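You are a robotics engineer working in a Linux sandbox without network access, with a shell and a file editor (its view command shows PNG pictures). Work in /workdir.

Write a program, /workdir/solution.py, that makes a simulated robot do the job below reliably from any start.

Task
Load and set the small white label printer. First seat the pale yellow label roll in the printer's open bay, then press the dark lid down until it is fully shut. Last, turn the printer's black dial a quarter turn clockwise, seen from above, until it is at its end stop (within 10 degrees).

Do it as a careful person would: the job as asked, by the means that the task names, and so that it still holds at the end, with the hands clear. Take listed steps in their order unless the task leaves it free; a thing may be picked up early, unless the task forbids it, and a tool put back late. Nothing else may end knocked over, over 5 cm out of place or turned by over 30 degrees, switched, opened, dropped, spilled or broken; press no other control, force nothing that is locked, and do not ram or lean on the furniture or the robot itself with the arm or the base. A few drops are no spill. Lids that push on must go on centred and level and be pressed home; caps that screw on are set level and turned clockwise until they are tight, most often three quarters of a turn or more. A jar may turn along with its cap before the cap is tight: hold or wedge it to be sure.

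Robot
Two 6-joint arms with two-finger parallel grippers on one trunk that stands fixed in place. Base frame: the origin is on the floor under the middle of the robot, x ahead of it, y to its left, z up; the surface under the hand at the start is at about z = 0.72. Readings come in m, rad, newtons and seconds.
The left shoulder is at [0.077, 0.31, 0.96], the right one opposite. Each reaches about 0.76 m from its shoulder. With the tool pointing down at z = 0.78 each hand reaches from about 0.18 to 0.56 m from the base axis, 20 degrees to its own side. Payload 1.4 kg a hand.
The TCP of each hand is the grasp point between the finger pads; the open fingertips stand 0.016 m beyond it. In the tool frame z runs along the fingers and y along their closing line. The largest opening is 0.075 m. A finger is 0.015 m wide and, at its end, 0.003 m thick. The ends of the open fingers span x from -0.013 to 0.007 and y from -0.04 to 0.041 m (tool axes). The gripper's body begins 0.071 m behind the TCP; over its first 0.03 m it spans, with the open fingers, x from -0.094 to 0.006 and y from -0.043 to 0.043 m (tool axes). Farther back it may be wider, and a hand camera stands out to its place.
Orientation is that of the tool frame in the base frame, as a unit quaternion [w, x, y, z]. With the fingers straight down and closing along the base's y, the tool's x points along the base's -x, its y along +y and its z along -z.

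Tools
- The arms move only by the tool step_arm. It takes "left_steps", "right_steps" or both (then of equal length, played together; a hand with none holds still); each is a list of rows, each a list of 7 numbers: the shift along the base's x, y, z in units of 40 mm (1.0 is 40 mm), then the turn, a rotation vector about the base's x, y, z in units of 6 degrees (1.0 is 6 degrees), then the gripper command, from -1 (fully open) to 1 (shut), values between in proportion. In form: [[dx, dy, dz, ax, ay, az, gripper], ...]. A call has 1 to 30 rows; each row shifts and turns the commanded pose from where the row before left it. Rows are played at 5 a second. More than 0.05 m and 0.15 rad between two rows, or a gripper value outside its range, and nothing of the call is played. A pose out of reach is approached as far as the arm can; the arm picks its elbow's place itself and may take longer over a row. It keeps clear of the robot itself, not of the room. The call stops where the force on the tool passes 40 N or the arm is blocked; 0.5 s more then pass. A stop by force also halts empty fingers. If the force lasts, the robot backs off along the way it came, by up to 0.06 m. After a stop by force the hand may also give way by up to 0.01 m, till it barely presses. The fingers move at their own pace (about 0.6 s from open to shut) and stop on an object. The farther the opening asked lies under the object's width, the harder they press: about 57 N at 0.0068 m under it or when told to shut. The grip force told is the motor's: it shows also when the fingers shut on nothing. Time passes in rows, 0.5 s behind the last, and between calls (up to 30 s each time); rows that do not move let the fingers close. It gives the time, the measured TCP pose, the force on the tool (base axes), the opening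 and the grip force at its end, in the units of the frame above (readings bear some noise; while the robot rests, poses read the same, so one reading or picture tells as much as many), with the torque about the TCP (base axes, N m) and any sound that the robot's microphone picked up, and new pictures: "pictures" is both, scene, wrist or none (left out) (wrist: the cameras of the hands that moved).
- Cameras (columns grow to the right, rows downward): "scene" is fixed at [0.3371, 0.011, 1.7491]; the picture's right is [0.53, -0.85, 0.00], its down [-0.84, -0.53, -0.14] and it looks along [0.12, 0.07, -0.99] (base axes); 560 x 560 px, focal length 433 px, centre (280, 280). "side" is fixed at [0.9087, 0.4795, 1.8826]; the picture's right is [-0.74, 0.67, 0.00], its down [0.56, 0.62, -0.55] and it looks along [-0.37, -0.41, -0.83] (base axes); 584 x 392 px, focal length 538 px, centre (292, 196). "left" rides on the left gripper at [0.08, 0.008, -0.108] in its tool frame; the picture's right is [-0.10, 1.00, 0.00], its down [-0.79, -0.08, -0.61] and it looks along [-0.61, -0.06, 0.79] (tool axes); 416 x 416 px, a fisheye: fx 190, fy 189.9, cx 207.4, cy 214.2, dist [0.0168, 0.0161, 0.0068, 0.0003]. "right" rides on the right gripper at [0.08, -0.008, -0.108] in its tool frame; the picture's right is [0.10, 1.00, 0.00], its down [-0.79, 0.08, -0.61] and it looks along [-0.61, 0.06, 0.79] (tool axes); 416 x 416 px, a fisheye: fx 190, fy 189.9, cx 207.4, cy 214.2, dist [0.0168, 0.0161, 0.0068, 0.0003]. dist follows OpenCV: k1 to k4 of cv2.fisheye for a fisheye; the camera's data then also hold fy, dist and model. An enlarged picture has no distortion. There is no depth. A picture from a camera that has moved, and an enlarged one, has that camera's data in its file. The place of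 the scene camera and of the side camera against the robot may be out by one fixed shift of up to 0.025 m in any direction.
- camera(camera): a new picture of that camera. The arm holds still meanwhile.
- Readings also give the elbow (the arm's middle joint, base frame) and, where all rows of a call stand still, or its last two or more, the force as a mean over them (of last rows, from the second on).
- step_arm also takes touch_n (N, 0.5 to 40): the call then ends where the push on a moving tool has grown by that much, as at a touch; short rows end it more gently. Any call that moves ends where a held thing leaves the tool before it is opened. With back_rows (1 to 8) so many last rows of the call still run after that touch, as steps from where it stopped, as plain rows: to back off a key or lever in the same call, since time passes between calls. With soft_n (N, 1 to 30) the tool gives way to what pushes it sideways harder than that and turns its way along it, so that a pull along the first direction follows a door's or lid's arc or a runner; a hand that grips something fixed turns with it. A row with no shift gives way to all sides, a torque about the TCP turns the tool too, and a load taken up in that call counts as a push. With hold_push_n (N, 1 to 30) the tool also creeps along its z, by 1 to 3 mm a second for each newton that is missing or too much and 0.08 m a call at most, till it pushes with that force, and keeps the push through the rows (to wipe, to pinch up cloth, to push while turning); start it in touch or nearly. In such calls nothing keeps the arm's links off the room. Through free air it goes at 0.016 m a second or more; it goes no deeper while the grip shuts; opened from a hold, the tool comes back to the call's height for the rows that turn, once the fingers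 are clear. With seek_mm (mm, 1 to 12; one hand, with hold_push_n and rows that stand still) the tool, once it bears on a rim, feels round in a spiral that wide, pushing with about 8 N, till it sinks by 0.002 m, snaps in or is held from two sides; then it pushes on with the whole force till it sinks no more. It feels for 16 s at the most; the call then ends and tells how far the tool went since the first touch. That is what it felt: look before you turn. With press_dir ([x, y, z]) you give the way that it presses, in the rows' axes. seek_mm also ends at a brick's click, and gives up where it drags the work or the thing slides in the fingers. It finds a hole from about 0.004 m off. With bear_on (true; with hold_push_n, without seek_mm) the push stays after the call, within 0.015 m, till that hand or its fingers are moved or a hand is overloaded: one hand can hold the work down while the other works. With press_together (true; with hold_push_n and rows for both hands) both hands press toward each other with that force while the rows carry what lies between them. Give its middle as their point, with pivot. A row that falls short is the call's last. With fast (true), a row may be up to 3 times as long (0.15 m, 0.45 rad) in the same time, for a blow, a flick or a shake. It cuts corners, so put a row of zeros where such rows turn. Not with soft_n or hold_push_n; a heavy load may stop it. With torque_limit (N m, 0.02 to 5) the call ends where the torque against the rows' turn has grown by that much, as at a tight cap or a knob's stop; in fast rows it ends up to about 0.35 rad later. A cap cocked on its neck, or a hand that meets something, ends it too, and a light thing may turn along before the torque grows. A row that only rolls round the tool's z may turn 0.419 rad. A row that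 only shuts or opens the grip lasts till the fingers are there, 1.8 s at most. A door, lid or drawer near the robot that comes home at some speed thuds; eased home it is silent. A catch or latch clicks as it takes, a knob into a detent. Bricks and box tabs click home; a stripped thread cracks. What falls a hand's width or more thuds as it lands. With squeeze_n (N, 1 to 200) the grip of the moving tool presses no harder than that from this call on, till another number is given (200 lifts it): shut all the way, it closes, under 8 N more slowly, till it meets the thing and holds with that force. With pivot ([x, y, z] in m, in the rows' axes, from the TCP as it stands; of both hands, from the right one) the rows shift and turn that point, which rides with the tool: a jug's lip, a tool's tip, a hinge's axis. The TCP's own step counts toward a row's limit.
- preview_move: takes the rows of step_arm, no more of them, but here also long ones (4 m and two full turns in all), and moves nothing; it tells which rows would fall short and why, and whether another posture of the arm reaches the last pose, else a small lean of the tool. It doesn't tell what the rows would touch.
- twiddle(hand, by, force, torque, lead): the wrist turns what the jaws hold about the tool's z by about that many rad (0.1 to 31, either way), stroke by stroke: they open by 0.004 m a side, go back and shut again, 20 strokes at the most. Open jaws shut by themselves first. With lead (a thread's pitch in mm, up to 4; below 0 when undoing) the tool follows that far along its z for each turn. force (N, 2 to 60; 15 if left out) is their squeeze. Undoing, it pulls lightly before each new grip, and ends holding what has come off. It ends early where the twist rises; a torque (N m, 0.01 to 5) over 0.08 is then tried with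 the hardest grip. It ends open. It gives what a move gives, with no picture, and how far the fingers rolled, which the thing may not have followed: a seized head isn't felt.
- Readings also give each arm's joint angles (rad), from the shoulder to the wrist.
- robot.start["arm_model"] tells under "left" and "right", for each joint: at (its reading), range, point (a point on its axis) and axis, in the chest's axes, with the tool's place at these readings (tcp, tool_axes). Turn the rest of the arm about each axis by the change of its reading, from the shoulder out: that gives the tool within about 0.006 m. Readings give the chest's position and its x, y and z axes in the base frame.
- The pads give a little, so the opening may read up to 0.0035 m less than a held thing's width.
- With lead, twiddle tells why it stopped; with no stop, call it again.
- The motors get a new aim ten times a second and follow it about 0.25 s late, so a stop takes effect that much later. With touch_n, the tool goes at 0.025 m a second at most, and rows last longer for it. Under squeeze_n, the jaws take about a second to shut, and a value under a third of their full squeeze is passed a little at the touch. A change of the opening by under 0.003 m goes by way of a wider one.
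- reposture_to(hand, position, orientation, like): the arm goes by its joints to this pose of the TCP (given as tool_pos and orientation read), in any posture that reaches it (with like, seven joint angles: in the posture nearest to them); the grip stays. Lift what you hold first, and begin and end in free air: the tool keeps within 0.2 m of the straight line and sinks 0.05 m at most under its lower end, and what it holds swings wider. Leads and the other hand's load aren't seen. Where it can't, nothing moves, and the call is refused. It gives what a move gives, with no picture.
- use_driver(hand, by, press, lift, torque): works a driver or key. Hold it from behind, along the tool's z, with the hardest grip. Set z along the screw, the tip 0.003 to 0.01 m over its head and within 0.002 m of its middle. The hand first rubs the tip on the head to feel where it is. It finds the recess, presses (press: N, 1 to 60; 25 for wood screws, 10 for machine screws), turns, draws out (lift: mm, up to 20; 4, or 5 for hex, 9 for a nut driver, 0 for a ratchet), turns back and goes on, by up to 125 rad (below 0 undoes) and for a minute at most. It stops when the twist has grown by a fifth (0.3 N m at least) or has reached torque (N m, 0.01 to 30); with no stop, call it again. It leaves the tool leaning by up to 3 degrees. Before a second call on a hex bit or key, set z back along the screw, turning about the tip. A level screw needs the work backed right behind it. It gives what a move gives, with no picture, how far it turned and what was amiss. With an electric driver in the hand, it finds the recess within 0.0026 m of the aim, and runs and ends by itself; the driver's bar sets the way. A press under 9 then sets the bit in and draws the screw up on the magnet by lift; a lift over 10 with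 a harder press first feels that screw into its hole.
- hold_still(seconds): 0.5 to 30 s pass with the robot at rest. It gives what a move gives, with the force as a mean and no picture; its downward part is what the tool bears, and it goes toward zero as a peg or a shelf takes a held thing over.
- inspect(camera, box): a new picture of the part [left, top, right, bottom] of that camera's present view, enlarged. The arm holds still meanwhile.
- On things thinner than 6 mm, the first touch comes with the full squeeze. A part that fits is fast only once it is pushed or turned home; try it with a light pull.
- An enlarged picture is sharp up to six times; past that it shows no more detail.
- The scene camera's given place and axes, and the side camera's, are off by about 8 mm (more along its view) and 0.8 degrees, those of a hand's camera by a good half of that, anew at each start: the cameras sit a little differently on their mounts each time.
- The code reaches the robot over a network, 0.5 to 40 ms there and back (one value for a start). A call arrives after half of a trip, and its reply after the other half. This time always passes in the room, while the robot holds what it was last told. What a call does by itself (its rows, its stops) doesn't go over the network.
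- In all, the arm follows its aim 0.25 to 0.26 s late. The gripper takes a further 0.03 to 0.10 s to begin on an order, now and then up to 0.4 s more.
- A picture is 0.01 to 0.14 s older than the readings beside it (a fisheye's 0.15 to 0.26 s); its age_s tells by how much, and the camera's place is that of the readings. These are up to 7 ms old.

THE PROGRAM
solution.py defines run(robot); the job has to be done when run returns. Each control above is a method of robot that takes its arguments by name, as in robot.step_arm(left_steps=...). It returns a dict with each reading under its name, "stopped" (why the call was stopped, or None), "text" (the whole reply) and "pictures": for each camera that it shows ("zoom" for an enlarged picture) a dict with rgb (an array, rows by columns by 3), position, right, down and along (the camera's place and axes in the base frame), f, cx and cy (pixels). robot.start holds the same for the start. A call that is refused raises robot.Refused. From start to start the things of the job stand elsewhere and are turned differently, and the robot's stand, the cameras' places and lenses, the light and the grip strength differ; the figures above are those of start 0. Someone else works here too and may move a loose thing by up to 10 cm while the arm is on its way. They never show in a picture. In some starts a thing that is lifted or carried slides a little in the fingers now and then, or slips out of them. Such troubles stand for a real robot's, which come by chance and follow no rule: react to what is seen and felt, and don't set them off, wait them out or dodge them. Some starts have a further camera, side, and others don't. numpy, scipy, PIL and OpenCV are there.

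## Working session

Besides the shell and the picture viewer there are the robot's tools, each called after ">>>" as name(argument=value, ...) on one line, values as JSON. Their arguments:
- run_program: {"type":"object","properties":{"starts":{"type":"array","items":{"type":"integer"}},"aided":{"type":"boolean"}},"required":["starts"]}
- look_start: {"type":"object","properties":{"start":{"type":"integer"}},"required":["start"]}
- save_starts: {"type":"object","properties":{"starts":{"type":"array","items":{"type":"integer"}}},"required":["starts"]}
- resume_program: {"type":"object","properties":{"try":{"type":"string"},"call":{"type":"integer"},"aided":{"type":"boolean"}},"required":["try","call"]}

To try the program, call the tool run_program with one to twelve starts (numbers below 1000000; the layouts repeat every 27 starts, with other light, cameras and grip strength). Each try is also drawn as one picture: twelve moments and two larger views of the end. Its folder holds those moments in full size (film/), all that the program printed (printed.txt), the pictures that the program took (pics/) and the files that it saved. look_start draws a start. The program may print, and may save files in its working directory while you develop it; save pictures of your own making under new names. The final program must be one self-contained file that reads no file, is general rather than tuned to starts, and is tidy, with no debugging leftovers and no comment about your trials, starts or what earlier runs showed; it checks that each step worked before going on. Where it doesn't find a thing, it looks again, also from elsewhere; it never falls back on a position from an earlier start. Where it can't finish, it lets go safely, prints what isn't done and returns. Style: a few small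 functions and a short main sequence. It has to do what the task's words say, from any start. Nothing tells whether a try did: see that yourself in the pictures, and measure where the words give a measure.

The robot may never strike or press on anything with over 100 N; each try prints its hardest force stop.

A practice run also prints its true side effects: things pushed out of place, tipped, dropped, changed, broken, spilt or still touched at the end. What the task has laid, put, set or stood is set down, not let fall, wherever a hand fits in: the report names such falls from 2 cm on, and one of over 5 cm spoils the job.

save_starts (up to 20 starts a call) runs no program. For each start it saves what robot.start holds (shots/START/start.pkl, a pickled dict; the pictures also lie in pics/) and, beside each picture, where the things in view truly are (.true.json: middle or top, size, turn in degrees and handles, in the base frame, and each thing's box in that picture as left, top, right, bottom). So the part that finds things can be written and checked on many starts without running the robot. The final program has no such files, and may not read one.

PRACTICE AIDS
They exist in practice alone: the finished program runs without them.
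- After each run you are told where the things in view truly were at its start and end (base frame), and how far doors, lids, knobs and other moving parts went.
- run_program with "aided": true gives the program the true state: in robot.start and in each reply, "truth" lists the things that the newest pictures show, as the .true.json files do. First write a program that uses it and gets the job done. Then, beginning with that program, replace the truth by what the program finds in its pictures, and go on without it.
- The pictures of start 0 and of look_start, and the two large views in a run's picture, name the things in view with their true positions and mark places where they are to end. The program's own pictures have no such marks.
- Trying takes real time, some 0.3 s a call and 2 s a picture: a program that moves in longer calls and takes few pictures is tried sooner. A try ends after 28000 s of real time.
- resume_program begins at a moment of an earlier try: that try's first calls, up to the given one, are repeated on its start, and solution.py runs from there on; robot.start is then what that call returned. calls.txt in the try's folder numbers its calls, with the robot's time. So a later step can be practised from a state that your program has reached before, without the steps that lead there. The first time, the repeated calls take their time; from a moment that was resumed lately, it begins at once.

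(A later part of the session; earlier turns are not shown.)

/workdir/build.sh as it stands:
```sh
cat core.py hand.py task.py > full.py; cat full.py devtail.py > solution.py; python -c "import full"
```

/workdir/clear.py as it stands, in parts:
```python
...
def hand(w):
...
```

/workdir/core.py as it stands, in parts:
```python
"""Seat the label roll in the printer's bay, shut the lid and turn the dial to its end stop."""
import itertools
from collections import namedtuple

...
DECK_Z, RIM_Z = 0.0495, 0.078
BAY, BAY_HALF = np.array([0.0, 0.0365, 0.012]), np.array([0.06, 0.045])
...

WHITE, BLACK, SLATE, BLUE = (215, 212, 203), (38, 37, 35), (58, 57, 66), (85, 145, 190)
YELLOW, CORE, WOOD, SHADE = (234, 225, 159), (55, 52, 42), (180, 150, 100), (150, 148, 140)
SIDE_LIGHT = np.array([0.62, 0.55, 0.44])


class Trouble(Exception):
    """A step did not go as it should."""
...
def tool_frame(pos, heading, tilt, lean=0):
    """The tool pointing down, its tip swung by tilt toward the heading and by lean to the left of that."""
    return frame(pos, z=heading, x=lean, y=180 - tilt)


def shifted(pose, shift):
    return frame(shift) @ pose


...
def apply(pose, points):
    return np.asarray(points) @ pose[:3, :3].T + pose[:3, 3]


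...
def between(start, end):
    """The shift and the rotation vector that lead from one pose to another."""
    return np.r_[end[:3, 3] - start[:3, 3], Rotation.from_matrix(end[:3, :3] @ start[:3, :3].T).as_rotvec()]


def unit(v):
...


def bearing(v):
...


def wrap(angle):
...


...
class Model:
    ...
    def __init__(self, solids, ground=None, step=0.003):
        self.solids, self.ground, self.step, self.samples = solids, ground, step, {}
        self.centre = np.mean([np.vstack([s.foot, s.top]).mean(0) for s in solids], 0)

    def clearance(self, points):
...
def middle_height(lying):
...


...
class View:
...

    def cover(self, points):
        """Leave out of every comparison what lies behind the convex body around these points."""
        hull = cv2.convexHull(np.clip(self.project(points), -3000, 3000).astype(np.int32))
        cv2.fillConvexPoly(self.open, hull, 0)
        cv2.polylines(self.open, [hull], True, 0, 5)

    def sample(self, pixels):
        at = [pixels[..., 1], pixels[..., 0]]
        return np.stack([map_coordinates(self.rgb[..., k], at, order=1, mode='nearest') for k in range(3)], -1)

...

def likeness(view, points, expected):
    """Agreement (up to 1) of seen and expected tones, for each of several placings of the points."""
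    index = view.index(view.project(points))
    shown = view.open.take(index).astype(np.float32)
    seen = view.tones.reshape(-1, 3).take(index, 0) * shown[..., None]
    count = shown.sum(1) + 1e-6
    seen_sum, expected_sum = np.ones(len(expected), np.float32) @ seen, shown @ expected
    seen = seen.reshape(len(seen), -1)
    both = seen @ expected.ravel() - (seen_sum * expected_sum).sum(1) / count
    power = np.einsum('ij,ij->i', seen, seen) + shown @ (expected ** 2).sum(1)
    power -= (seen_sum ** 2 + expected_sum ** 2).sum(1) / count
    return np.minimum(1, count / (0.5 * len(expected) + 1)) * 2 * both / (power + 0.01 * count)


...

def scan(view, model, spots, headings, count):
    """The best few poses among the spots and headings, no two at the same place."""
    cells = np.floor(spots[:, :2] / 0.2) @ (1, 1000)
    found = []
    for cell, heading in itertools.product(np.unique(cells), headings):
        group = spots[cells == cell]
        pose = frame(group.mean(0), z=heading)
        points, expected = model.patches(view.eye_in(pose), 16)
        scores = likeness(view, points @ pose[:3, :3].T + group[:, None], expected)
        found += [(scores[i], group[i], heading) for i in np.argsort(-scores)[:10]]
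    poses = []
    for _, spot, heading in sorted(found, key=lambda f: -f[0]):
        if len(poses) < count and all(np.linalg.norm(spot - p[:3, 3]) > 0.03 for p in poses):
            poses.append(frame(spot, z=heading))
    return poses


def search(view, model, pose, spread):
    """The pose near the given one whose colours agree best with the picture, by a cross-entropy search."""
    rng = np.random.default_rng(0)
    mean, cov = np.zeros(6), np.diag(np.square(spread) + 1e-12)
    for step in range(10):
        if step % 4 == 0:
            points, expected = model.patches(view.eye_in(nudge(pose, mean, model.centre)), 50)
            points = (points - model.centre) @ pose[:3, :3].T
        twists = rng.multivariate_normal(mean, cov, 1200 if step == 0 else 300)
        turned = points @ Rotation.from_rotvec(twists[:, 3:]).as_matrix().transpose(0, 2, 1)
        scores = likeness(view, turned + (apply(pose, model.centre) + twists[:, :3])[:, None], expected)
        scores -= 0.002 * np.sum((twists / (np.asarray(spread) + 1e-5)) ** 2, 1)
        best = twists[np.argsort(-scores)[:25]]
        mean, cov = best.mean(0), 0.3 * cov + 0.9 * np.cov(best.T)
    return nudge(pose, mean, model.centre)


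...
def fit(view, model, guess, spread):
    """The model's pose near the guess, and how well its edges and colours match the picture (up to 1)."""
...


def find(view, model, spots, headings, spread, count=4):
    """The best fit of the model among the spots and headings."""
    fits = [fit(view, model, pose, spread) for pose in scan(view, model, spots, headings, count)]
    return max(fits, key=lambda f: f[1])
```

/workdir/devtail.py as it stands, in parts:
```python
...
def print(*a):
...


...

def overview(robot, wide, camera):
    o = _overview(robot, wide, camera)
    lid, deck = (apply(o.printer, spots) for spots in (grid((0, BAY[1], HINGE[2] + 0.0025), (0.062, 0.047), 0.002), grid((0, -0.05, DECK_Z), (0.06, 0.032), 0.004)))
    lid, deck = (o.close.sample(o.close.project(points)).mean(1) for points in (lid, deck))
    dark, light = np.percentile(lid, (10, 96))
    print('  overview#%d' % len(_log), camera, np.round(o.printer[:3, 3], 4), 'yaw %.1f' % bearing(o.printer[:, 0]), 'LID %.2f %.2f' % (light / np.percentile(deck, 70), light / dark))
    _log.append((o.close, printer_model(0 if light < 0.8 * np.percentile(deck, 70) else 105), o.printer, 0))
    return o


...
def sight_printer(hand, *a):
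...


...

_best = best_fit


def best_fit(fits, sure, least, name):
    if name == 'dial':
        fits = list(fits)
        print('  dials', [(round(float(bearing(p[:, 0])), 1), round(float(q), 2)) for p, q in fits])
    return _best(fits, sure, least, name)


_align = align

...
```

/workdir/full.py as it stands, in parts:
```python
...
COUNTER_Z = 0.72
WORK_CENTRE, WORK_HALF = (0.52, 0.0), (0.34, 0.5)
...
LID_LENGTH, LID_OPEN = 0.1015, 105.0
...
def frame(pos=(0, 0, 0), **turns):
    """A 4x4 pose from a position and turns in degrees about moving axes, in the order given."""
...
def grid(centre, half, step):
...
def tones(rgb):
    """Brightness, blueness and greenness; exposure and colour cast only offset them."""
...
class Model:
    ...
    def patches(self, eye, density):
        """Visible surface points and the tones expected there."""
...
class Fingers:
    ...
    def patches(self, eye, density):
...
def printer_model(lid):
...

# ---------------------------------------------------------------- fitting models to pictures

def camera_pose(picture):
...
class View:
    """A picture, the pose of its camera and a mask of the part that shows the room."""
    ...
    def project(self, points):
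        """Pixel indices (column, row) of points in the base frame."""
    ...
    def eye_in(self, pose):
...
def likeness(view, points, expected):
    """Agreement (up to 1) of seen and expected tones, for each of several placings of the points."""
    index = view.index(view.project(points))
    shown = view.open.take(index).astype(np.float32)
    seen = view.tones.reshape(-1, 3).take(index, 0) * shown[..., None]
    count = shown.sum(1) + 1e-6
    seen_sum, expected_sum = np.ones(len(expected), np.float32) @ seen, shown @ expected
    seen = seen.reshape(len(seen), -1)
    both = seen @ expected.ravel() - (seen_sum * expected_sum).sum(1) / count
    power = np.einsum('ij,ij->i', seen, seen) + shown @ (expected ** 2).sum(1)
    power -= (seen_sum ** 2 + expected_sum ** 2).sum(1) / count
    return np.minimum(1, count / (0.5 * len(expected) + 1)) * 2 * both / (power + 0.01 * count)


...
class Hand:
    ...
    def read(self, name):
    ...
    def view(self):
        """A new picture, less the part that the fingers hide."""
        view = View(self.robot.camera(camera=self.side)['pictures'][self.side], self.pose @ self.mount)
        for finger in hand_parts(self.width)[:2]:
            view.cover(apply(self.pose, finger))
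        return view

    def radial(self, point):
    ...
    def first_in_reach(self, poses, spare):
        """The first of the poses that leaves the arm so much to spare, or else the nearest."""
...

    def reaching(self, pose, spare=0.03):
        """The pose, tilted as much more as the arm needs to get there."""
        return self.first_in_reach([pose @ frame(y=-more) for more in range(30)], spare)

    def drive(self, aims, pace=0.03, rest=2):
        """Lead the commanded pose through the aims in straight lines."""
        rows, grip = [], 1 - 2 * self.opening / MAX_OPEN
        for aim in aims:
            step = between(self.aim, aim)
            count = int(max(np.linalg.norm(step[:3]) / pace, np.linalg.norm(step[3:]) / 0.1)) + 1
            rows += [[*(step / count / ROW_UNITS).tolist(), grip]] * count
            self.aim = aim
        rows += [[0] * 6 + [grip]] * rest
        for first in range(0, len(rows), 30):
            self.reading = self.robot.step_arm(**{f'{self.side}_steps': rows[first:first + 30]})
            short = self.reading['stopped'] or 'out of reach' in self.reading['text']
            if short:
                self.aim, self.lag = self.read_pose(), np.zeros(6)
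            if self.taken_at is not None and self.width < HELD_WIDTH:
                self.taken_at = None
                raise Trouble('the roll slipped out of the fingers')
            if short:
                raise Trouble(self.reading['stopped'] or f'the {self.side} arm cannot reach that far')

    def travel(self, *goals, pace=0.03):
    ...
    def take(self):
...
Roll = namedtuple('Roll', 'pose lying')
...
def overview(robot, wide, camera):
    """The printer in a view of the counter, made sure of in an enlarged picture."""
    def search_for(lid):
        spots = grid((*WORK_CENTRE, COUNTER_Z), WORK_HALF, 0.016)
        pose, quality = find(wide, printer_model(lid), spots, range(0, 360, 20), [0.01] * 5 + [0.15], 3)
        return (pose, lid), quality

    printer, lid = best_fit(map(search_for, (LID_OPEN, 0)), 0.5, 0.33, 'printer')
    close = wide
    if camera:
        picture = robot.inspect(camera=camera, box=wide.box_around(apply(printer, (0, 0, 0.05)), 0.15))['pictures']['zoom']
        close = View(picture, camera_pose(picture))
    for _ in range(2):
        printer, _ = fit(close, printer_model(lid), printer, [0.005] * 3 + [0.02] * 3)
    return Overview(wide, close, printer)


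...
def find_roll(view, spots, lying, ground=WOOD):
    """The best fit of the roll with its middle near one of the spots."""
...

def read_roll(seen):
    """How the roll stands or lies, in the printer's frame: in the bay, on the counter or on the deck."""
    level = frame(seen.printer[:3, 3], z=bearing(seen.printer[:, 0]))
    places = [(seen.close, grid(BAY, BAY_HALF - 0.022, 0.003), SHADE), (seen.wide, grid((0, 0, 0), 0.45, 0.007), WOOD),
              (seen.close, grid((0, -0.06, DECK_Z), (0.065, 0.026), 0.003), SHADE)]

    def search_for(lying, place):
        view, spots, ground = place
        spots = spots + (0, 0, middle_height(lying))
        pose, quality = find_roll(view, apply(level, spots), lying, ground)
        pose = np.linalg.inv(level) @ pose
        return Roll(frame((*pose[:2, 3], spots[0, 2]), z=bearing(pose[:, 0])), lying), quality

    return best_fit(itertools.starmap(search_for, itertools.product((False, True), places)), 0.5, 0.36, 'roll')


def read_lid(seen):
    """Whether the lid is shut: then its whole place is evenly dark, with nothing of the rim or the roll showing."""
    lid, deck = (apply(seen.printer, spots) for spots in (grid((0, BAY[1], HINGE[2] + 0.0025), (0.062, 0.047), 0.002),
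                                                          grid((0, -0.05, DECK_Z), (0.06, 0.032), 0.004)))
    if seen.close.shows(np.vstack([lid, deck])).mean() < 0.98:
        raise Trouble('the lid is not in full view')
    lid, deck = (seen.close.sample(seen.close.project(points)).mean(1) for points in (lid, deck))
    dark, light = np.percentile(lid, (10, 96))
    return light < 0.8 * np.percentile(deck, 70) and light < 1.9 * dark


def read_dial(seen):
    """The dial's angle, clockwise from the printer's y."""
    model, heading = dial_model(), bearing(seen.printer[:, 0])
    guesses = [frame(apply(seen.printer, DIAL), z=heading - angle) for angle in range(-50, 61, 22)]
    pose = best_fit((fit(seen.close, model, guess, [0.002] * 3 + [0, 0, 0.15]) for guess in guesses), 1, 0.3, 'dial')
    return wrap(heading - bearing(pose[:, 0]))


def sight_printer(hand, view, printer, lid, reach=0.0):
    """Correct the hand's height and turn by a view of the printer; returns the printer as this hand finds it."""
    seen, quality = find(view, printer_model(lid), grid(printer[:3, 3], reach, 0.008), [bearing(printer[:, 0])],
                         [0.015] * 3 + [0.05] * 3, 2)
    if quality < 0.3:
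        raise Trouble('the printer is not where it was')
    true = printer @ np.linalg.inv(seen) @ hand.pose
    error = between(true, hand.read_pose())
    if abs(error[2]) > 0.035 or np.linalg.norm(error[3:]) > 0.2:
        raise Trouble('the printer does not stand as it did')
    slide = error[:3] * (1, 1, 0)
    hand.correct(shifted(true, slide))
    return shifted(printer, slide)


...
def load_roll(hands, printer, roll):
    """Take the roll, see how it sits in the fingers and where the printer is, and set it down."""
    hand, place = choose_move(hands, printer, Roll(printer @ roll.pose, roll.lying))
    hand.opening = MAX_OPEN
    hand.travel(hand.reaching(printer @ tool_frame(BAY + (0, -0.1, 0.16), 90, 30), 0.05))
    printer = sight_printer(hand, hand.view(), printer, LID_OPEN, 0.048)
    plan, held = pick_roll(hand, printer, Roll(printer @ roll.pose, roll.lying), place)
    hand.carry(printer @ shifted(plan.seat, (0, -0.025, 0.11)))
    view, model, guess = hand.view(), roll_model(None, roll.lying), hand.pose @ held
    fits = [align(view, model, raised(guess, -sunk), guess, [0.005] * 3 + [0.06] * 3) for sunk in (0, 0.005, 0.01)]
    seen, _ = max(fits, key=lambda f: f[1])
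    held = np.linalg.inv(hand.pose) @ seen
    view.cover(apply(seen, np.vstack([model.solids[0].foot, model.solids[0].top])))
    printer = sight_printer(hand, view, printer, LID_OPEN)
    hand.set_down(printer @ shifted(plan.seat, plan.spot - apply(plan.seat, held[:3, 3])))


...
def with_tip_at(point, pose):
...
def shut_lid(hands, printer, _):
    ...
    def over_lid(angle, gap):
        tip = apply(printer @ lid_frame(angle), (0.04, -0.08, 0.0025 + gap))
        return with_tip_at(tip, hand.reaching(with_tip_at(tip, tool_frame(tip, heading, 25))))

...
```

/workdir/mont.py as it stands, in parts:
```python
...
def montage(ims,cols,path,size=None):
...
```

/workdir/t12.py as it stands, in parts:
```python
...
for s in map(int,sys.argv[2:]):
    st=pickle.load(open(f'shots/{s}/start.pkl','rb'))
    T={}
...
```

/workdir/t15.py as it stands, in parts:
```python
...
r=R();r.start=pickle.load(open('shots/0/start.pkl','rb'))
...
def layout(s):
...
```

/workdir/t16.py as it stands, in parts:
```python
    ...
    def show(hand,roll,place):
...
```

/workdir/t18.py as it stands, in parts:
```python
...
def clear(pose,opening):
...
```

>>> save_starts(starts=[100,101,102,103,104,105,106,107,108,109,110,111,112,113,114,115,116,117,118,119])

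```text
shots/100: start.pkl, pics/000_scene.true.json, pics/000_right.true.json, pics/000_left.true.json, pics/000_side.true.json
shots/101: start.pkl, pics/000_scene.true.json, pics/000_right.true.json, pics/000_left.true.json, pics/000_side.true.json
shots/102: start.pkl, pics/000_scene.true.json, pics/000_right.true.json, pics/000_left.true.json, pics/000_side.true.json
shots/103: start.pkl, pics/000_scene.true.json, pics/000_right.true.json, pics/000_left.true.json, pics/000_side.true.json
shots/104: start.pkl, pics/000_scene.true.json, pics/000_right.true.json, pics/000_left.true.json, pics/000_side.true.json
shots/105: start.pkl, pics/000_scene.true.json, pics/000_right.true.json, pics/000_left.true.json, pics/000_side.true.json
shots/106: start.pkl, pics/000_scene.true.json, pics/000_right.true.json, pics/000_left.true.json, pics/000_side.true.json
shots/107: start.pkl, pics/000_scene.true.json, pics/000_right.true.json, pics/000_left.true.json, pics/000_side.true.json
shots/108: start.pkl, pics/000_scene.true.json, pics/000_right.true.json, pics/000_left.true.json, pics/000_side.true.json
shots/109: start.pkl, pics/000_scene.true.json, pics/000_right.true.json, pics/000_left.true.json, pics/000_side.true.json
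shots/110: start.pkl, pics/000_scene.true.json, pics/000_right.true.json, pics/000_left.true.json, pics/000_side.true.json
shots/111: start.pkl, pics/000_scene.true.json, pics/000_right.true.json, pics/000_left.true.json, pics/000_side.true.json
shots/112: start.pkl, pics/000_scene.true.json, pics/000_right.true.json, pics/000_left.true.json, pics/000_side.true.json
shots/113: start.pkl, pics/000_scene.true.json, pics/000_right.true.json, pics/000_left.true.json, pics/000_side.true.json
shots/114: start.pkl, pics/000_scene.true.json, pics/000_right.true.json, pics/000_left.true.json, pics/000_side.true.json
shots/115: start.pkl, pics/000_scene.true.json, pics/000_right.true.json, pics/000_left.true.json, pics/000_side.true.json
shots/116: start.pkl, pics/000_scene.true.json, pics/000_right.true.json, pics/000_left.true.json, pics/000_side.true.json
shots/117: start.pkl, pics/000_scene.true.json, pics/000_right.true.json, pics/000_left.true.json, pics/000_side.true.json
shots/118: start.pkl, pics/000_scene.true.json, pics/000_right.true.json, pics/000_left.true.json, pics/000_side.true.json
shots/119: start.pkl, pics/000_scene.true.json, pics/000_right.true.json, pics/000_left.true.json, pics/000_side.true.json
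```

>>> save_starts(starts=[120,121,122,123,124,125,126,127,128,129,130,131,132,133,134,135,136,137,138,139])

```text
shots/120: start.pkl, pics/000_scene.true.json, pics/000_right.true.json, pics/000_left.true.json, pics/000_side.true.json
shots/121: start.pkl, pics/000_scene.true.json, pics/000_right.true.json, pics/000_left.true.json, pics/000_side.true.json
shots/122: start.pkl, pics/000_scene.true.json, pics/000_right.true.json, pics/000_left.true.json, pics/000_side.true.json
shots/123: start.pkl, pics/000_scene.true.json, pics/000_right.true.json, pics/000_left.true.json, pics/000_side.true.json
shots/124: start.pkl, pics/000_scene.true.json, pics/000_right.true.json, pics/000_left.true.json, pics/000_side.true.json
shots/125: start.pkl, pics/000_scene.true.json, pics/000_right.true.json, pics/000_left.true.json, pics/000_side.true.json
shots/126: start.pkl, pics/000_scene.true.json, pics/000_right.true.json, pics/000_left.true.json, pics/000_side.true.json
shots/127: start.pkl, pics/000_scene.true.json, pics/000_right.true.json, pics/000_left.true.json, pics/000_side.true.json
shots/128: start.pkl, pics/000_scene.true.json, pics/000_right.true.json, pics/000_left.true.json, pics/000_side.true.json
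shots/129: start.pkl, pics/000_scene.true.json, pics/000_right.true.json, pics/000_left.true.json, pics/000_side.true.json
shots/130: start.pkl, pics/000_scene.true.json, pics/000_right.true.json, pics/000_left.true.json, pics/000_side.true.json
shots/131: start.pkl, pics/000_scene.true.json, pics/000_right.true.json, pics/000_left.true.json, pics/000_side.true.json
shots/132: start.pkl, pics/000_scene.true.json, pics/000_right.true.json, pics/000_left.true.json, pics/000_side.true.json
shots/133: start.pkl, pics/000_scene.true.json, pics/000_right.true.json, pics/000_left.true.json, pics/000_side.true.json
shots/134: start.pkl, pics/000_scene.true.json, pics/000_right.true.json, pics/000_left.true.json, pics/000_side.true.json
shots/135: start.pkl, pics/000_scene.true.json, pics/000_right.true.json, pics/000_left.true.json, pics/000_side.true.json
shots/136: start.pkl, pics/000_scene.true.json, pics/000_right.true.json, pics/000_left.true.json, pics/000_side.true.json
shots/137: start.pkl, pics/000_scene.true.json, pics/000_right.true.json, pics/000_left.true.json, pics/000_side.true.json
shots/138: start.pkl, pics/000_scene.true.json, pics/000_right.true.json, pics/000_left.true.json, pics/000_side.true.json
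shots/139: start.pkl, pics/000_scene.true.json, pics/000_right.true.json, pics/000_left.true.json, pics/000_side.true.json
```

>>> save_starts(starts=[140,141,142,143,144,145,146,147,148,149,150,151,152,153,154,155,156,157,158,159])

```text
shots/140: start.pkl, pics/000_scene.true.json, pics/000_right.true.json, pics/000_left.true.json, pics/000_side.true.json
shots/141: start.pkl, pics/000_scene.true.json, pics/000_right.true.json, pics/000_left.true.json, pics/000_side.true.json
shots/142: start.pkl, pics/000_scene.true.json, pics/000_right.true.json, pics/000_left.true.json, pics/000_side.true.json
shots/143: start.pkl, pics/000_scene.true.json, pics/000_right.true.json, pics/000_left.true.json, pics/000_side.true.json
shots/144: start.pkl, pics/000_scene.true.json, pics/000_right.true.json, pics/000_left.true.json, pics/000_side.true.json
shots/145: start.pkl, pics/000_scene.true.json, pics/000_right.true.json, pics/000_left.true.json, pics/000_side.true.json
shots/146: start.pkl, pics/000_scene.true.json, pics/000_right.true.json, pics/000_left.true.json, pics/000_side.true.json
shots/147: start.pkl, pics/000_scene.true.json, pics/000_right.true.json, pics/000_left.true.json, pics/000_side.true.json
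shots/148: start.pkl, pics/000_scene.true.json, pics/000_right.true.json, pics/000_left.true.json, pics/000_side.true.json
shots/149: start.pkl, pics/000_scene.true.json, pics/000_right.true.json, pics/000_left.true.json, pics/000_side.true.json
shots/150: start.pkl, pics/000_scene.true.json, pics/000_right.true.json, pics/000_left.true.json, pics/000_side.true.json
shots/151: start.pkl, pics/000_scene.true.json, pics/000_right.true.json, pics/000_left.true.json, pics/000_side.true.json
shots/152: start.pkl, pics/000_scene.true.json, pics/000_right.true.json, pics/000_left.true.json, pics/000_side.true.json
shots/153: start.pkl, pics/000_scene.true.json, pics/000_right.true.json, pics/000_left.true.json, pics/000_side.true.json
shots/154: start.pkl, pics/000_scene.true.json, pics/000_right.true.json, pics/000_left.true.json, pics/000_side.true.json
shots/155: start.pkl, pics/000_scene.true.json, pics/000_right.true.json, pics/000_left.true.json, pics/000_side.true.json
shots/156: start.pkl, pics/000_scene.true.json, pics/000_right.true.json, pics/000_left.true.json, pics/000_side.true.json
shots/157: start.pkl, pics/000_scene.true.json, pics/000_right.true.json, pics/000_left.true.json, pics/000_side.true.json
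shots/158: start.pkl, pics/000_scene.true.json, pics/000_right.true.json, pics/000_left.true.json, pics/000_side.true.json
shots/159: start.pkl, pics/000_scene.true.json, pics/000_right.true.json, pics/000_left.true.json, pics/000_side.true.json
```

```bash
cd /workdir; export OMP_NUM_THREADS=1 OPENBLAS_NUM_THREADS=1; cat > t19.py <<'EOF'
import sys,pickle,glob,json,time
from full import *
from t15 import layout
def raw(view, points, expected):
    index = view.index(view.project(points))
    shown = view.open.take(index).astype(np.float32)
    seen = view.tones.reshape(-1, 3).take(index, 0) * shown[..., None]
    count = shown.sum(1) + 1e-6
    seen_sum, expected_sum = np.ones(len(expected), np.float32) @ seen, shown @ expected
    seen = seen.reshape(len(seen), -1)
    both = seen @ expected.ravel() - (seen_sum * expected_sum).sum(1) / count
    power = np.einsum('ij,ij->i', seen, seen) + shown @ (expected ** 2).sum(1)
    power -= (seen_sum ** 2 + expected_sum ** 2).sum(1) / count
    return 2 * both / (power + 0.01 * count), count/len(expected)
model=printer_model(LID_OPEN)
out={}
starts=(list(range(40))+list(range(100,160)))[int(sys.argv[1])::2]
for s in starts:
    st=pickle.load(open(f'shots/{s}/start.pkl','rb'));pr,_=layout(s)
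    for cam in ('scene','side'):
        if cam not in st['pictures']: continue
        pic=st['pictures'][cam];view=View(pic,camera_pose(pic))
        spots=grid((*WORK_CENTRE, COUNTER_Z), WORK_HALF, 0.016)
        cells = np.floor(spots[:, :2] / 0.2) @ (1, 1000)
        R=[]
        for cell, heading in itertools.product(np.unique(cells), range(0,360,20)):
            group = spots[cells == cell]
            pose = frame(group.mean(0), z=heading)
            points, expected = model.patches(view.eye_in(pose), 16)
            sc,fr=raw(view, points @ pose[:3, :3].T + group[:, None], expected)
            k=sc*np.minimum(1,2*fr)>0.2
            R.append(np.c_[group[k,:2],np.full(k.sum(),heading),sc[k],fr[k]])
        out[s,cam]=(np.vstack(R),pr)
pickle.dump(out,open(f'rank{sys.argv[1]}.pkl','wb'))
EOF
(python t19.py 0 & python t19.py 1; wait); cat > t20.py <<'EOF'
import pickle,numpy as np
D={**pickle.load(open('rank0.pkl','rb')),**pickle.load(open('rank1.pkl','rb'))}
for name,fn in dict(half=lambda f:np.minimum(1,2*f),lin=lambda f:f,sq=lambda f:np.sqrt(f),f8=lambda f:np.minimum(1,f/.8)).items():
    res=[]
    for key,(R,pr) in D.items():
        sc=R[:,3]*fn(R[:,4]);o=np.argsort(-sc)
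        tr=(np.hypot(*(R[:,:2]-pr[:2,3]).T)<0.05)&(np.abs(R[:,2]-225)<25)
        P=[];rank=99
        for i in o:
            if all(np.hypot(*(R[i,:2]-p))>0.03 for p in P):
                P.append(R[i,:2])
                if tr[i]: rank=len(P);break
                if len(P)>30:break
        far=np.hypot(*(R[:,:2]-pr[:2,3]).T)>0.05
        res.append((rank,key,round(sc[tr].max(),2),round(sc[~tr].max(),2),round(R[tr,4].mean(),2)))
    print(name,[r for r in res if r[0]>1], 'margins',np.round(np.percentile([r[2]-r[3] for r in res],(0,2,10,50)),2),'true',np.percentile([r[2] for r in res],(0,2,10,50)))
print(len(D),sum(k[1]=='side' for k in D))
EOF
python t20.py
```

```text
half [(2, (14, 'side'), np.float64(0.71), np.float64(0.72), np.float64(1.0)), (3, (16, 'scene'), np.float64(0.68), np.float64(0.69), np.float64(1.0)), (2, (16, 'side'), np.float64(0.7), np.float64(0.73), np.float64(1.0)), (4, (20, 'scene'), np.float64(0.54), np.float64(0.62), np.float64(1.0)), (5, (20, 'side'), np.float64(0.62), np.float64(0.7), np.float64(1.0)), (30, (22, 'side'), np.float64(0.71), np.float64(0.71), np.float64(1.0)), (2, (24, 'scene'), np.float64(0.68), np.float64(0.75), np.float64(1.0)), (2, (24, 'side'), np.float64(0.7), np.float64(0.7), np.float64(1.0)), (2, (26, 'side'), np.float64(0.63), np.float64(0.66), np.float64(1.0)), (4, (36, 'side'), np.float64(0.68), np.float64(0.75), np.float64(1.0)), (3, (100, 'side'), np.float64(0.67), np.float64(0.69), np.float64(1.0)), (3, (102, 'scene'), np.float64(0.59), np.float64(0.59), np.float64(1.0)), (2, (108, 'scene'), np.float64(0.7), np.float64(0.72), np.float64(1.0)), (2, (108, 'side'), np.float64(0.78), np.float64(0.8), np.float64(1.0)), (2, (110, 'side'), np.float64(0.68), np.float64(0.68), np.float64(1.0)), (3, (114, 'scene'), np.float64(0.65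), np.float64(0.7), np.float64(1.0)), (2, (116, 'side'), np.float64(0.65), np.float64(0.66), np.float64(1.0)), (6, (118, 'side'), np.float64(0.65), np.float64(0.69), np.float64(1.0)), (9, (120, 'scene'), np.float64(0.53), np.float64(0.64), np.float64(1.0)), (2, (128, 'side'), np.float64(0.69), np.float64(0.7), np.float64(1.0)), (3, (132, 'side'), np.float64(0.65), np.float64(0.72), np.float64(1.0)), (2, (134, 'side'), np.float64(0.68), np.float64(0.73), np.float64(1.0)), (2, (140, 'side'), np.float64(0.72), np.float64(0.73), np.float64(0.95)), (2, (142, 'side'), np.float64(0.74), np.float64(0.75), np.float64(1.0)), (3, (146, 'scene'), np.float64(0.51), np.float64(0.56), np.float64(1.0)), (2, (11, 'side'), np.float64(0.64), np.float64(0.64), np.float64(1.0)), (3, (15, 'side'), np.float64(0.67), np.float64(0.73), np.float64(1.0)), (2, (17, 'scene'), np.float64(0.65), np.float64(0.65), np.float64(1.0)), (2, (21, 'side'), np.float64(0.67), np.float64(0.72), np.float64(1.0)), (3, (27, 'scene'), np.float64(0.65), np.float64(0.66), np.float64(1.0)), (2, (33, 'scene'), np.float64(0.66), np.float64(0.69), np.float64(1.0)), (2, (35, 'side'), np.float64(0.69), np.float64(0.7), np.float64(1.0)), (11, (101, 'scene'), np.float64(0.53), np.float64(0.58), np.float64(1.0)), (2, (107, 'side'), np.float64(0.67), np.float64(0.67), np.float64(1.0)), (2, (109, 'side'), np.float64(0.7), np.float64(0.71), np.float64(1.0)), (7, (121, 'scene'), np.float64(0.51), np.float64(0.55), np.float64(1.0)), (2, (127, 'side'), np.float64(0.69), np.float64(0.72), np.float64(1.0)), (3, (129, 'side'), np.float64(0.72), np.float64(0.77), np.float64(0.96)), (2, (135, 'side'), np.float64(0.74), np.float64(0.77), np.float64(1.0)), (4, (139, 'side'), np.float64(0.65), np.float64(0.73), np.float64(1.0)), (2, (141, 'side'),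 np.float64(0.73), np.float64(0.74), np.float64(1.0)), (2, (147, 'scene'), np.float64(0.66), np.float64(0.68), np.float64(1.0)), (2, (149, 'scene'), np.float64(0.68), np.float64(0.68), np.float64(1.0)), (5, (151, 'scene'), np.float64(0.55), np.float64(0.6), np.float64(1.0)), (2, (151, 'side'), np.float64(0.67), np.float64(0.71), np.float64(1.0))] margins [-0.11 -0.07 -0.03  0.04] true [0.5  0.53 0.64 0.7 ]
lin [(2, (16, 'side'), np.float64(0.7), np.float64(0.73), np.float64(1.0)), (5, (20, 'side'), np.float64(0.62), np.float64(0.7), np.float64(1.0)), (12, (22, 'side'), np.float64(0.71), np.float64(0.71), np.float64(1.0)), (2, (24, 'side'), np.float64(0.7), np.float64(0.7), np.float64(1.0)), (2, (26, 'side'), np.float64(0.63), np.float64(0.66), np.float64(1.0)), (2, (108, 'side'), np.float64(0.78), np.float64(0.8), np.float64(1.0)), (2, (114, 'scene'), np.float64(0.65), np.float64(0.69), np.float64(1.0)), (2, (116, 'side'), np.float64(0.65), np.float64(0.66), np.float64(1.0)), (2, (118, 'side'), np.float64(0.65), np.float64(0.66), np.float64(1.0)), (7, (120, 'scene'), np.float64(0.53), np.float64(0.59), np.float64(1.0)), (3, (132, 'side'), np.float64(0.65), np.float64(0.72), np.float64(1.0)), (2, (142, 'side'), np.float64(0.74), np.float64(0.75), np.float64(1.0)), (2, (11, 'side'), np.float64(0.64), np.float64(0.64), np.float64(1.0)), (3, (15, 'side'), np.float64(0.67), np.float64(0.73), np.float64(1.0)), (2, (35, 'side'), np.float64(0.69), np.float64(0.7), np.float64(1.0)), (10, (101, 'scene'), np.float64(0.53), np.float64(0.58), np.float64(1.0)), (2, (107, 'side'), np.float64(0.67), np.float64(0.67), np.float64(1.0)), (2, (109, 'side'), np.float64(0.7), np.float64(0.71), np.float64(1.0)), (2, (141, 'side'), np.float64(0.73), np.float64(0.74), np.float64(1.0)), (3, (151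, 'scene'), np.float64(0.55), np.float64(0.6), np.float64(1.0))] margins [-0.08 -0.05  0.    0.06] true [0.5  0.53 0.64 0.7 ]
sq [(2, (16, 'side'), np.float64(0.7), np.float64(0.73), np.float64(1.0)), (5, (20, 'side'), np.float64(0.62), np.float64(0.7), np.float64(1.0)), (19, (22, 'side'), np.float64(0.71), np.float64(0.71), np.float64(1.0)), (2, (24, 'side'), np.float64(0.7), np.float64(0.7), np.float64(1.0)), (2, (26, 'side'), np.float64(0.63), np.float64(0.66), np.float64(1.0)), (2, (108, 'side'), np.float64(0.78), np.float64(0.8), np.float64(1.0)), (2, (114, 'scene'), np.float64(0.65), np.float64(0.69), np.float64(1.0)), (2, (116, 'side'), np.float64(0.65), np.float64(0.66), np.float64(1.0)), (2, (118, 'side'), np.float64(0.65), np.float64(0.66), np.float64(1.0)), (7, (120, 'scene'), np.float64(0.53), np.float64(0.59), np.float64(1.0)), (3, (132, 'side'), np.float64(0.65), np.float64(0.72), np.float64(1.0)), (2, (142, 'side'), np.float64(0.74), np.float64(0.75), np.float64(1.0)), (2, (11, 'side'), np.float64(0.64), np.float64(0.64), np.float64(1.0)), (3, (15, 'side'), np.float64(0.67), np.float64(0.73), np.float64(1.0)), (2, (35, 'side'), np.float64(0.69), np.float64(0.7), np.float64(1.0)), (10, (101, 'scene'), np.float64(0.53), np.float64(0.58), np.float64(1.0)), (2, (107, 'side'), np.float64(0.67), np.float64(0.67), np.float64(1.0)), (2, (109, 'side'), np.float64(0.7), np.float64(0.71), np.float64(1.0)), (2, (121, 'scene'), np.float64(0.51), np.float64(0.51), np.float64(1.0)), (2, (141, 'side'), np.float64(0.73), np.float64(0.74), np.float64(1.0)), (3, (151, 'scene'), np.float64(0.55), np.float64(0.6), np.float64(1.0))] margins [-0.08 -0.05  0.    0.06] true [0.5  0.53 0.64 0.7 ]
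f8 [(2, (16, 'side'), np.float64(0.7), np.float64(0.73), np.float64(1.0)), (2, (20, 'scene'), np.float64(0.54), np.float64(0.56), np.float64(1.0)), (5, (20, 'side'), np.float64(0.62), np.float64(0.7), np.float64(1.0)), (18, (22, 'side'), np.float64(0.71), np.float64(0.71), np.float64(1.0)), (2, (24, 'side'), np.float64(0.7), np.float64(0.7), np.float64(1.0)), (2, (26, 'side'), np.float64(0.63), np.float64(0.66), np.float64(1.0)), (2, (108, 'side'), np.float64(0.78), np.float64(0.8), np.float64(1.0)), (2, (114, 'scene'), np.float64(0.65), np.float64(0.69), np.float64(1.0)), (2, (116, 'side'), np.float64(0.65), np.float64(0.66), np.float64(1.0)), (2, (118, 'side'), np.float64(0.65), np.float64(0.66), np.float64(1.0)), (7, (120, 'scene'), np.float64(0.53), np.float64(0.59), np.float64(1.0)), (2, (128, 'side'), np.float64(0.69), np.float64(0.7), np.float64(1.0)), (3, (132, 'side'), np.float64(0.65), np.float64(0.72), np.float64(1.0)), (2, (142, 'side'), np.float64(0.74), np.float64(0.75), np.float64(1.0)), (2, (11, 'side'), np.float64(0.64), np.float64(0.64), np.float64(1.0)), (3, (15, 'side'), np.float64(0.67), np.float64(0.73), np.float64(1.0)), (2, (35, 'side'), np.float64(0.69), np.float64(0.7), np.float64(1.0)), (10, (101, 'scene'), np.float64(0.53), np.float64(0.58), np.float64(1.0)), (2, (107, 'side'), np.float64(0.67), np.float64(0.67), np.float64(1.0)), (2, (109, 'side'), np.float64(0.7), np.float64(0.71), np.float64(1.0)), (2, (121, 'scene'), np.float64(0.51), np.float64(0.52), np.float64(1.0)), (2, (141, 'side'), np.float64(0.73), np.float64(0.74), np.float64(1.0)), (3, (151, 'scene'), np.float64(0.55), np.float64(0.6), np.float64(1.0))] margins [-0.08 -0.05  0.    0.06] true [0.5  0.53 0.64 0.7 ]
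200 100
```

```bash
cd /workdir; python - <<'EOF'
import pickle
from mont import montage
ims=[pickle.load(open(f'shots/{s}/start.pkl','rb'))['pictures']['scene']['rgb'] for s in (101,120,151,121)]
montage(ims,2,'v/a.png',(560,560))
EOF
```

```text
(no output)
```

View /workdir/v/a.png

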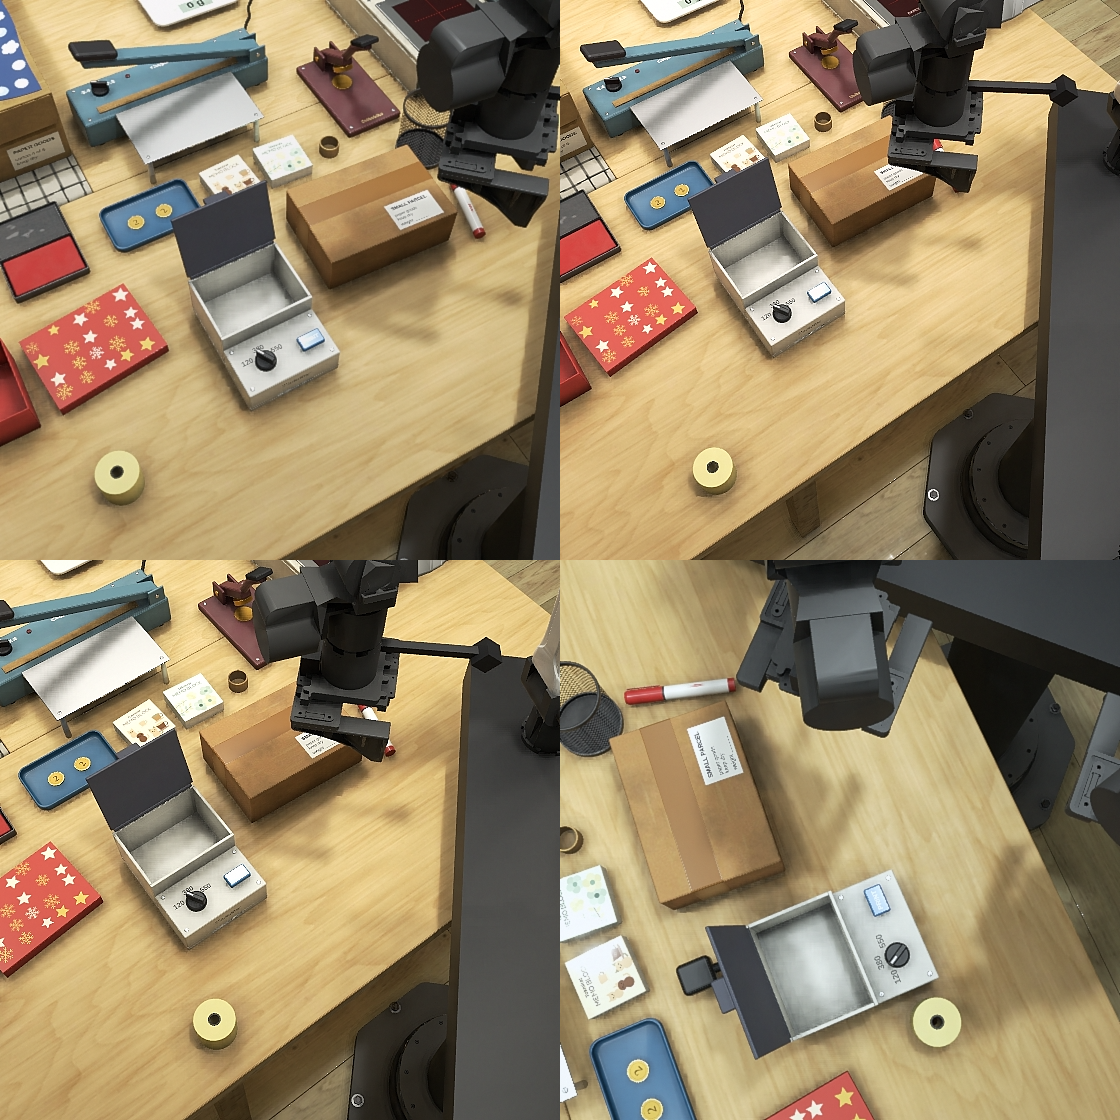

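```bash
cd /workdir; export OMP_NUM_THREADS=1 OPENBLAS_NUM_THREADS=1; cat > t21.py <<'EOF'
import sys,pickle,glob,json,time
import full
from full import *
from t15 import layout
src=open('t19.py').read();exec(src[src.index('def raw'):src.index('model=')])
keys=[(s,'scene') for s in (101,120,151,121,114,20,146,102,24,16,1,2,3,5)]+[(s,'side') for s in (20,22,132,15,16,118,139,36,1,2)]
pics=[(pickle.load(open(f'shots/{s}/start.pkl','rb'))['pictures'][c],layout(s)[0]) for s,c in keys]
T0=full.tones
def variant(blue=(85,145,190),clip=None,dens=16,hstep=20,step=0.016,blur=0):
    full.BLUE=blue
    def tn(rgb):
        t=T0(rgb)
        if clip: t[...,2]=np.clip(t[...,2],-clip-1,clip)
        return t
    full.tones=tn
    model=printer_model(LID_OPEN);M=[];TT=[];t0=time.time()
    for pic,pr in pics:
        view=View(pic,camera_pose(pic))
        if blur: view.tones=cv2.GaussianBlur(view.tones,(0,0),blur)
        spots=grid((*WORK_CENTRE, COUNTER_Z), WORK_HALF, step)
        cells = np.floor(spots[:, :2] / 0.2) @ (1, 1000)
        a=b=0
        for cell, heading in itertools.product(np.unique(cells), range(0,360,hstep)):
            group = spots[cells == cell]
            pose = frame(group.mean(0), z=heading)
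            points, expected = model.patches(view.eye_in(pose), dens)
            sc,fr=raw(view, points @ pose[:3, :3].T + group[:, None], expected)
            sc*=fr
            tr=(np.hypot(*(group[:,:2]-pr[:2,3]).T)<0.055)&(abs(heading-225)<30)
            a=max(a,sc[tr].max(initial=0));b=max(b,sc[~tr].max(initial=0))
        M.append(a-b);TT.append(a)
    return np.round(np.array(M)*100).astype(int).tolist(),'mean %.3f true %.2f t %.1f'%(np.mean(M),np.mean(TT),(time.time()-t0)/len(pics))
for kw in eval(sys.argv[1]): print(kw,*variant(**kw),flush=True)
EOF
(python t21.py "[{},dict(blue=(150,180,205)),dict(clip=0.5),dict(blue=(150,180,205),dens=40)]" > a.txt & python t21.py "[dict(blue=(150,180,205),blur=2),dict(clip=0.5,blur=2),dict(clip=0.5,dens=40,blur=1.5),dict(blue=(120,165,200),clip=1,blur=2)]"; wait; cat a.txt)
```

```text
{'blue': (150, 180, 205), 'blur': 2} [18, 6, 16, 7, 11, 15, 15, 13, 12, 12, 22, 20, 12, 23, -4, 18, 13, 16, 6, 7, 15, 12, -10, 13] mean 0.120 true 0.67 t 1.9
{'clip': 0.5, 'blur': 2} [14, 7, 14, 7, 7, 15, 14, 12, 11, 9, 21, 17, 10, 21, -4, 13, 10, 13, 6, 2, 12, 9, -5, 11] mean 0.102 true 0.65 t 1.9
{'clip': 0.5, 'dens': 40, 'blur': 1.5} [11, 13, 17, 8, 6, 14, 6, 6, 15, 10, 17, 16, 12, 19, -2, 10, 15, 8, 12, -15, 11, 2, -13, 10] mean 0.088 true 0.65 t 3.1
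{'blue': (120, 165, 200), 'clip': 1, 'blur': 2} [11, 2, 13, 9, 10, 16, 15, 14, 13, 14, 25, 23, 12, 18, -4, 15, 8, 15, 5, 6, 11, 9, 1, 13] mean 0.114 true 0.67 t 1.9
{} [-5, -7, -4, 0, -4, 4, 4, 10, 17, 7, 13, 9, 6, 7, -1, 6, -7, -6, -3, -1, 1, 6, 10, 4] mean 0.028 true 0.65 t 1.9
{'blue': (150, 180, 205)} [18, 7, 15, 6, 9, 14, 14, 13, 12, 11, 25, 19, 11, 21, -6, 19, 12, 12, 3, 7, 13, 8, -11, 11] mean 0.109 true 0.65 t 1.9
{'clip': 0.5} [14, 7, 13, 6, 6, 13, 14, 11, 11, 9, 23, 17, 11, 20, -6, 16, 9, 12, 4, 2, 10, 6, -7, 10] mean 0.096 true 0.64 t 2.0
{'blue': (150, 180, 205), 'dens': 40} [8, 9, 16, 9, 7, 13, 4, 7, 16, 12, 17, 17, 10, 20, -2, 11, 13, 2, 10, -12, 11, 3, -17, 5] mean 0.079 true 0.63 t 2.9
```

```bash
cd /workdir; cat > ed.py <<'EOF'
def sub(fn, old, new):
    s=open(fn).read()
    assert s.count(old)==1,(fn,old,s.count(old))
    open(fn,'w').write(s.replace(old,new))
def cut(fn,a,b,new):
    s=open(fn).read()
    i=s.index(a); j=s.index(b,i) if b else len(s)
    open(fn,'w').write(s[:i]+new+s[j:])
EOF
python - <<'EOF'
from ed import *
sub('core.py','(85, 145, 190)','(135, 172, 203)')
sub('core.py','import itertools\n','import copy\nimport itertools\n')
cut('core.py','    def cover(self','    def sample','''    def cut(self, points, only=False):
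        """The view without, or else with only, what lies behind the convex body around these points."""
        hull = cv2.convexHull(np.clip(self.project(points), -3000, 3000).astype(np.int32))
        behind = cv2.polylines(cv2.fillConvexPoly(np.zeros_like(self.open), hull, 1), [hull], True, int(not only), 5)
        view = copy.copy(self)
        view.open = self.open * (behind == only)
        return view

''')
sub('core.py','''def likeness(view, points, expected):
    """Agreement (up to 1) of seen and expected tones, for each of several placings of the points."""''','''def likeness(view, points, expected, needed=0.5):
    """Agreement (up to 1) of seen and expected tones for several placings of the points, of which a share must show."""''')
sub('core.py','count / (0.5 * len(expected) + 1)','count / (needed * len(expected) + 1)')
cut('core.py','def scan(','def search(','''def scan(view, model, spots, headings):
    """Poses among the spots and headings, the likeliest first and no two alike."""
    cells = np.floor(spots[:, :2] / 0.2) @ (1, 1000)
    found, given = [], []
    for cell, heading in itertools.product(np.unique(cells), headings):
        group = spots[cells == cell]
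        pose = frame(group.mean(0), z=heading)
        points, expected = model.patches(view.eye_in(pose), 16)
        scores = likeness(view, points @ pose[:3, :3].T + group[:, None], expected, needed=1)
        found += [(scores[i], group[i], heading) for i in np.argsort(-scores)[:10]]
    for _, spot, heading in sorted(found, key=lambda f: -f[0]):
        if all(np.linalg.norm(spot - place) > 0.03 or abs(wrap(heading - turn)) > 45 for place, turn in given):
            given.append((spot, heading))
            yield frame(spot, z=heading)


''')
cut('core.py','def find(',None,'''def best_fit(fits, sure=SURE):
    """The first of the (result, quality) pairs that is sure, or else the best one."""
    best = None, 0.0
    for candidate in fits:
        best = max(best, candidate, key=lambda f: f[1])
        if best[1] > sure:
            break
    return best


def find(view, model, spots, headings, spread, count):
    """The best fit of the model from so many of the likeliest spots and headings."""
    return best_fit(fit(view, model, pose, spread) for pose in itertools.islice(scan(view, model, spots, headings), count))


def made_out(found, least, name):
    result, quality = found
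    if quality < least:
        raise Trouble(f'the {name} cannot be made out')
    return result
''')
sub('core.py',"SIDE_LIGHT = np.array([0.62, 0.55, 0.44])\n","SIDE_LIGHT = np.array([0.62, 0.55, 0.44])\nSURE = 0.58\n")

cut('task.py','def best_fit','def overview','')
sub('task.py',"[0.01] * 5 + [0.15], 3)","[0.01] * 5 + [0.15], 8)")
sub('task.py',"printer, lid = best_fit(map(search_for, (LID_OPEN, 0)), 0.5, 0.33, 'printer')","printer, lid = made_out(best_fit(map(search_for, (LID_OPEN, 0))), 0.42, 'printer')")
cut('task.py','def read_roll','def read_lid','''def read_roll(seen):
    """How the roll stands or lies, in the printer's frame: in the bay, on the counter or on the deck."""
    level = frame(seen.printer[:3, 3], z=bearing(seen.printer[:, 0]))
    body = np.vstack([np.vstack([solid.foot, solid.top]) for solid in printer_model(0).solids])
    mouth = grid((0, BAY[1], RIM_Z), BAY_HALF, 0.03)
    places = [(seen.close.cut(apply(seen.printer, mouth), only=True), grid(BAY, BAY_HALF - 0.022, 0.003), SHADE),
              (seen.wide.cut(apply(seen.printer, body)), grid((0, 0, 0), 0.45, 0.007), WOOD),
              (seen.close, grid((0, -0.06, DECK_Z), (0.065, 0.026), 0.003), SHADE)]

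    def search_for(lying, place):
        view, spots, ground = place
        spots = spots + (0, 0, middle_height(lying))
        pose, quality = find_roll(view, apply(level, spots), lying, ground)
        pose = np.linalg.inv(level) @ pose
        return Roll(frame((*pose[:2, 3], spots[0, 2]), z=bearing(pose[:, 0])), lying), quality

    return made_out(best_fit(itertools.starmap(search_for, itertools.product((False, True), places)), 0.45), 0.36, 'roll')


''')
sub('task.py','''    pose = best_fit((fit(seen.close, model, guess, [0.002] * 3 + [0, 0, 0.15]) for guess in guesses), 1, 0.3, 'dial')
    return wrap(heading - bearing(pose[:, 0]))''','''    fits = [fit(seen.close, model, guess, [0.002] * 3 + [0, 0, 0.15]) for guess in guesses]
    return wrap(heading - bearing(made_out(best_fit(fits, sure=1), 0.3, 'dial')[:, 0]))''')
sub('task.py','''    seen, quality = find(view, printer_model(lid), grid(printer[:3, 3], reach, 0.008), [bearing(printer[:, 0])],
                         [0.015] * 3 + [0.05] * 3, 2)
    if quality < 0.3:
        raise Trouble('the printer is not where it was')
''','''    spots, spread = grid(printer[:3, 3], reach, 0.008), [0.015] * 3 + [0.05] * 3
    seen = made_out(find(view, printer_model(lid), spots, [bearing(printer[:, 0])], spread, 3), 0.3, 'printer')
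''')
sub('task.py','''    view.cover(apply(seen, np.vstack([model.solids[0].foot, model.solids[0].top])))
    printer = sight_printer(hand, view, printer, LID_OPEN)''','''    printer = sight_printer(hand, view.cut(apply(seen, model.corners)), printer, LID_OPEN)''')
sub('task.py',"    body = np.vstack([np.vstack([solid.foot, solid.top]) for solid in printer_model(0).solids])\n","")
sub('task.py',"apply(seen.printer, body)","apply(seen.printer, printer_model(0).corners)")
sub('core.py','''        self.centre = np.mean([np.vstack([s.foot, s.top]).mean(0) for s in solids], 0)
''','''        corners = [np.vstack([s.foot, s.top]) for s in solids]
        self.corners, self.centre = np.vstack(corners), np.mean([c.mean(0) for c in corners], 0)
''')
sub('hand.py',"            view.cover(apply(self.pose, finger))","            view = view.cut(apply(self.pose, finger))")
sub('core.py',"    best = None, 0.0\n","    best = None, -np.inf\n")

# reaching draws the pose in; the first look is taken along the arm
cut('hand.py','    def reaching','    def drive','''    def reaching(self, pose, spare=0.03):
        """The pose, drawn in toward the shoulder as far as the arm needs to get there."""
        inward = unit((self.base - pose[:3, 3]) * (1, 1, 0))
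        return self.first_in_reach([shifted(pose, way * inward) for way in np.arange(0, 0.15, 0.003)], spare)

''')
sub('task.py','''        return with_tip_at(tip, hand.reaching(with_tip_at(tip, tool_frame(tip, heading, 25))))''','''        return hand.first_in_reach([with_tip_at(tip, tool_frame(tip, heading, tilt)) for tilt in range(25, 55)], 0.03)''')
sub('task.py','''    hand.travel(hand.reaching(printer @ tool_frame(BAY + (0, -0.1, 0.16), 90, 30), 0.05))
''','''    along_arm = frame(printer[:3, 3], z=hand.radial(printer[:3, 3]))
    hand.travel(hand.reaching(along_arm @ tool_frame((-0.065, 0, 0.17), 0, 30), 0.05))
''')
cut('devtail.py','_best = best_fit','_align = align','''_best = best_fit


def best_fit(fits, sure=SURE):
    if sure == 1:
        print('  dials', [(round(float(bearing(p[:, 0])), 1), round(float(q), 2)) for p, q in fits])
    return _best(fits, sure)


''')
EOF
sh build.sh; export OMP_NUM_THREADS=1 OPENBLAS_NUM_THREADS=1; cat > t12.py <<'EOF'
import sys,pickle,time,glob,json
import full
from full import *
from t15 import layout
log=[]
_f=full.fit
def f(view,model,guess,spread):
    p,q=_f(view,model,guess,spread);log.append((len(model.solids),p,q));return p,q
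full.fit=f
starts=(list(range(40))+list(range(100,160)))[int(sys.argv[1])::2]
out=[]
for s in starts:
  st=pickle.load(open(f'shots/{s}/start.pkl','rb'));tp,tr=layout(s)
  for cam in ('scene','side'):
    pic=st['pictures'].get(cam)
    if pic is None: continue
    log.clear();t=time.process_time()
    try:
        o=overview(None,View(pic,camera_pose(pic)),None)
        r=read_roll(o)
        print(s,cam,np.round(between(tp,o.printer)*(1000,1000,1000,57,57,57)).astype(int).tolist(),np.round((r.pose[:3,3]-apply(np.linalg.inv(tp),tr[:3,3]))*1000).astype(int).tolist(),r.lying,'P',[round(float(q),2) for n,p,q in log if n>5],'R',[round(float(q),2) for n,p,q in log if n<5],'%.1f'%(time.process_time()-t),sep='|',flush=True)
    except Trouble as e: print(s,cam,'FAIL',e,[round(float(q),2) for n,p,q in log],flush=True)
EOF
(python t12.py 0 > a0.txt & python t12.py 1 > a1.txt; wait); wc -l a0.txt a1.txt
```

```text
Still running in the background as job /tmp/bash_jobs.1000/923a9a382fdf (pid 4980).
```

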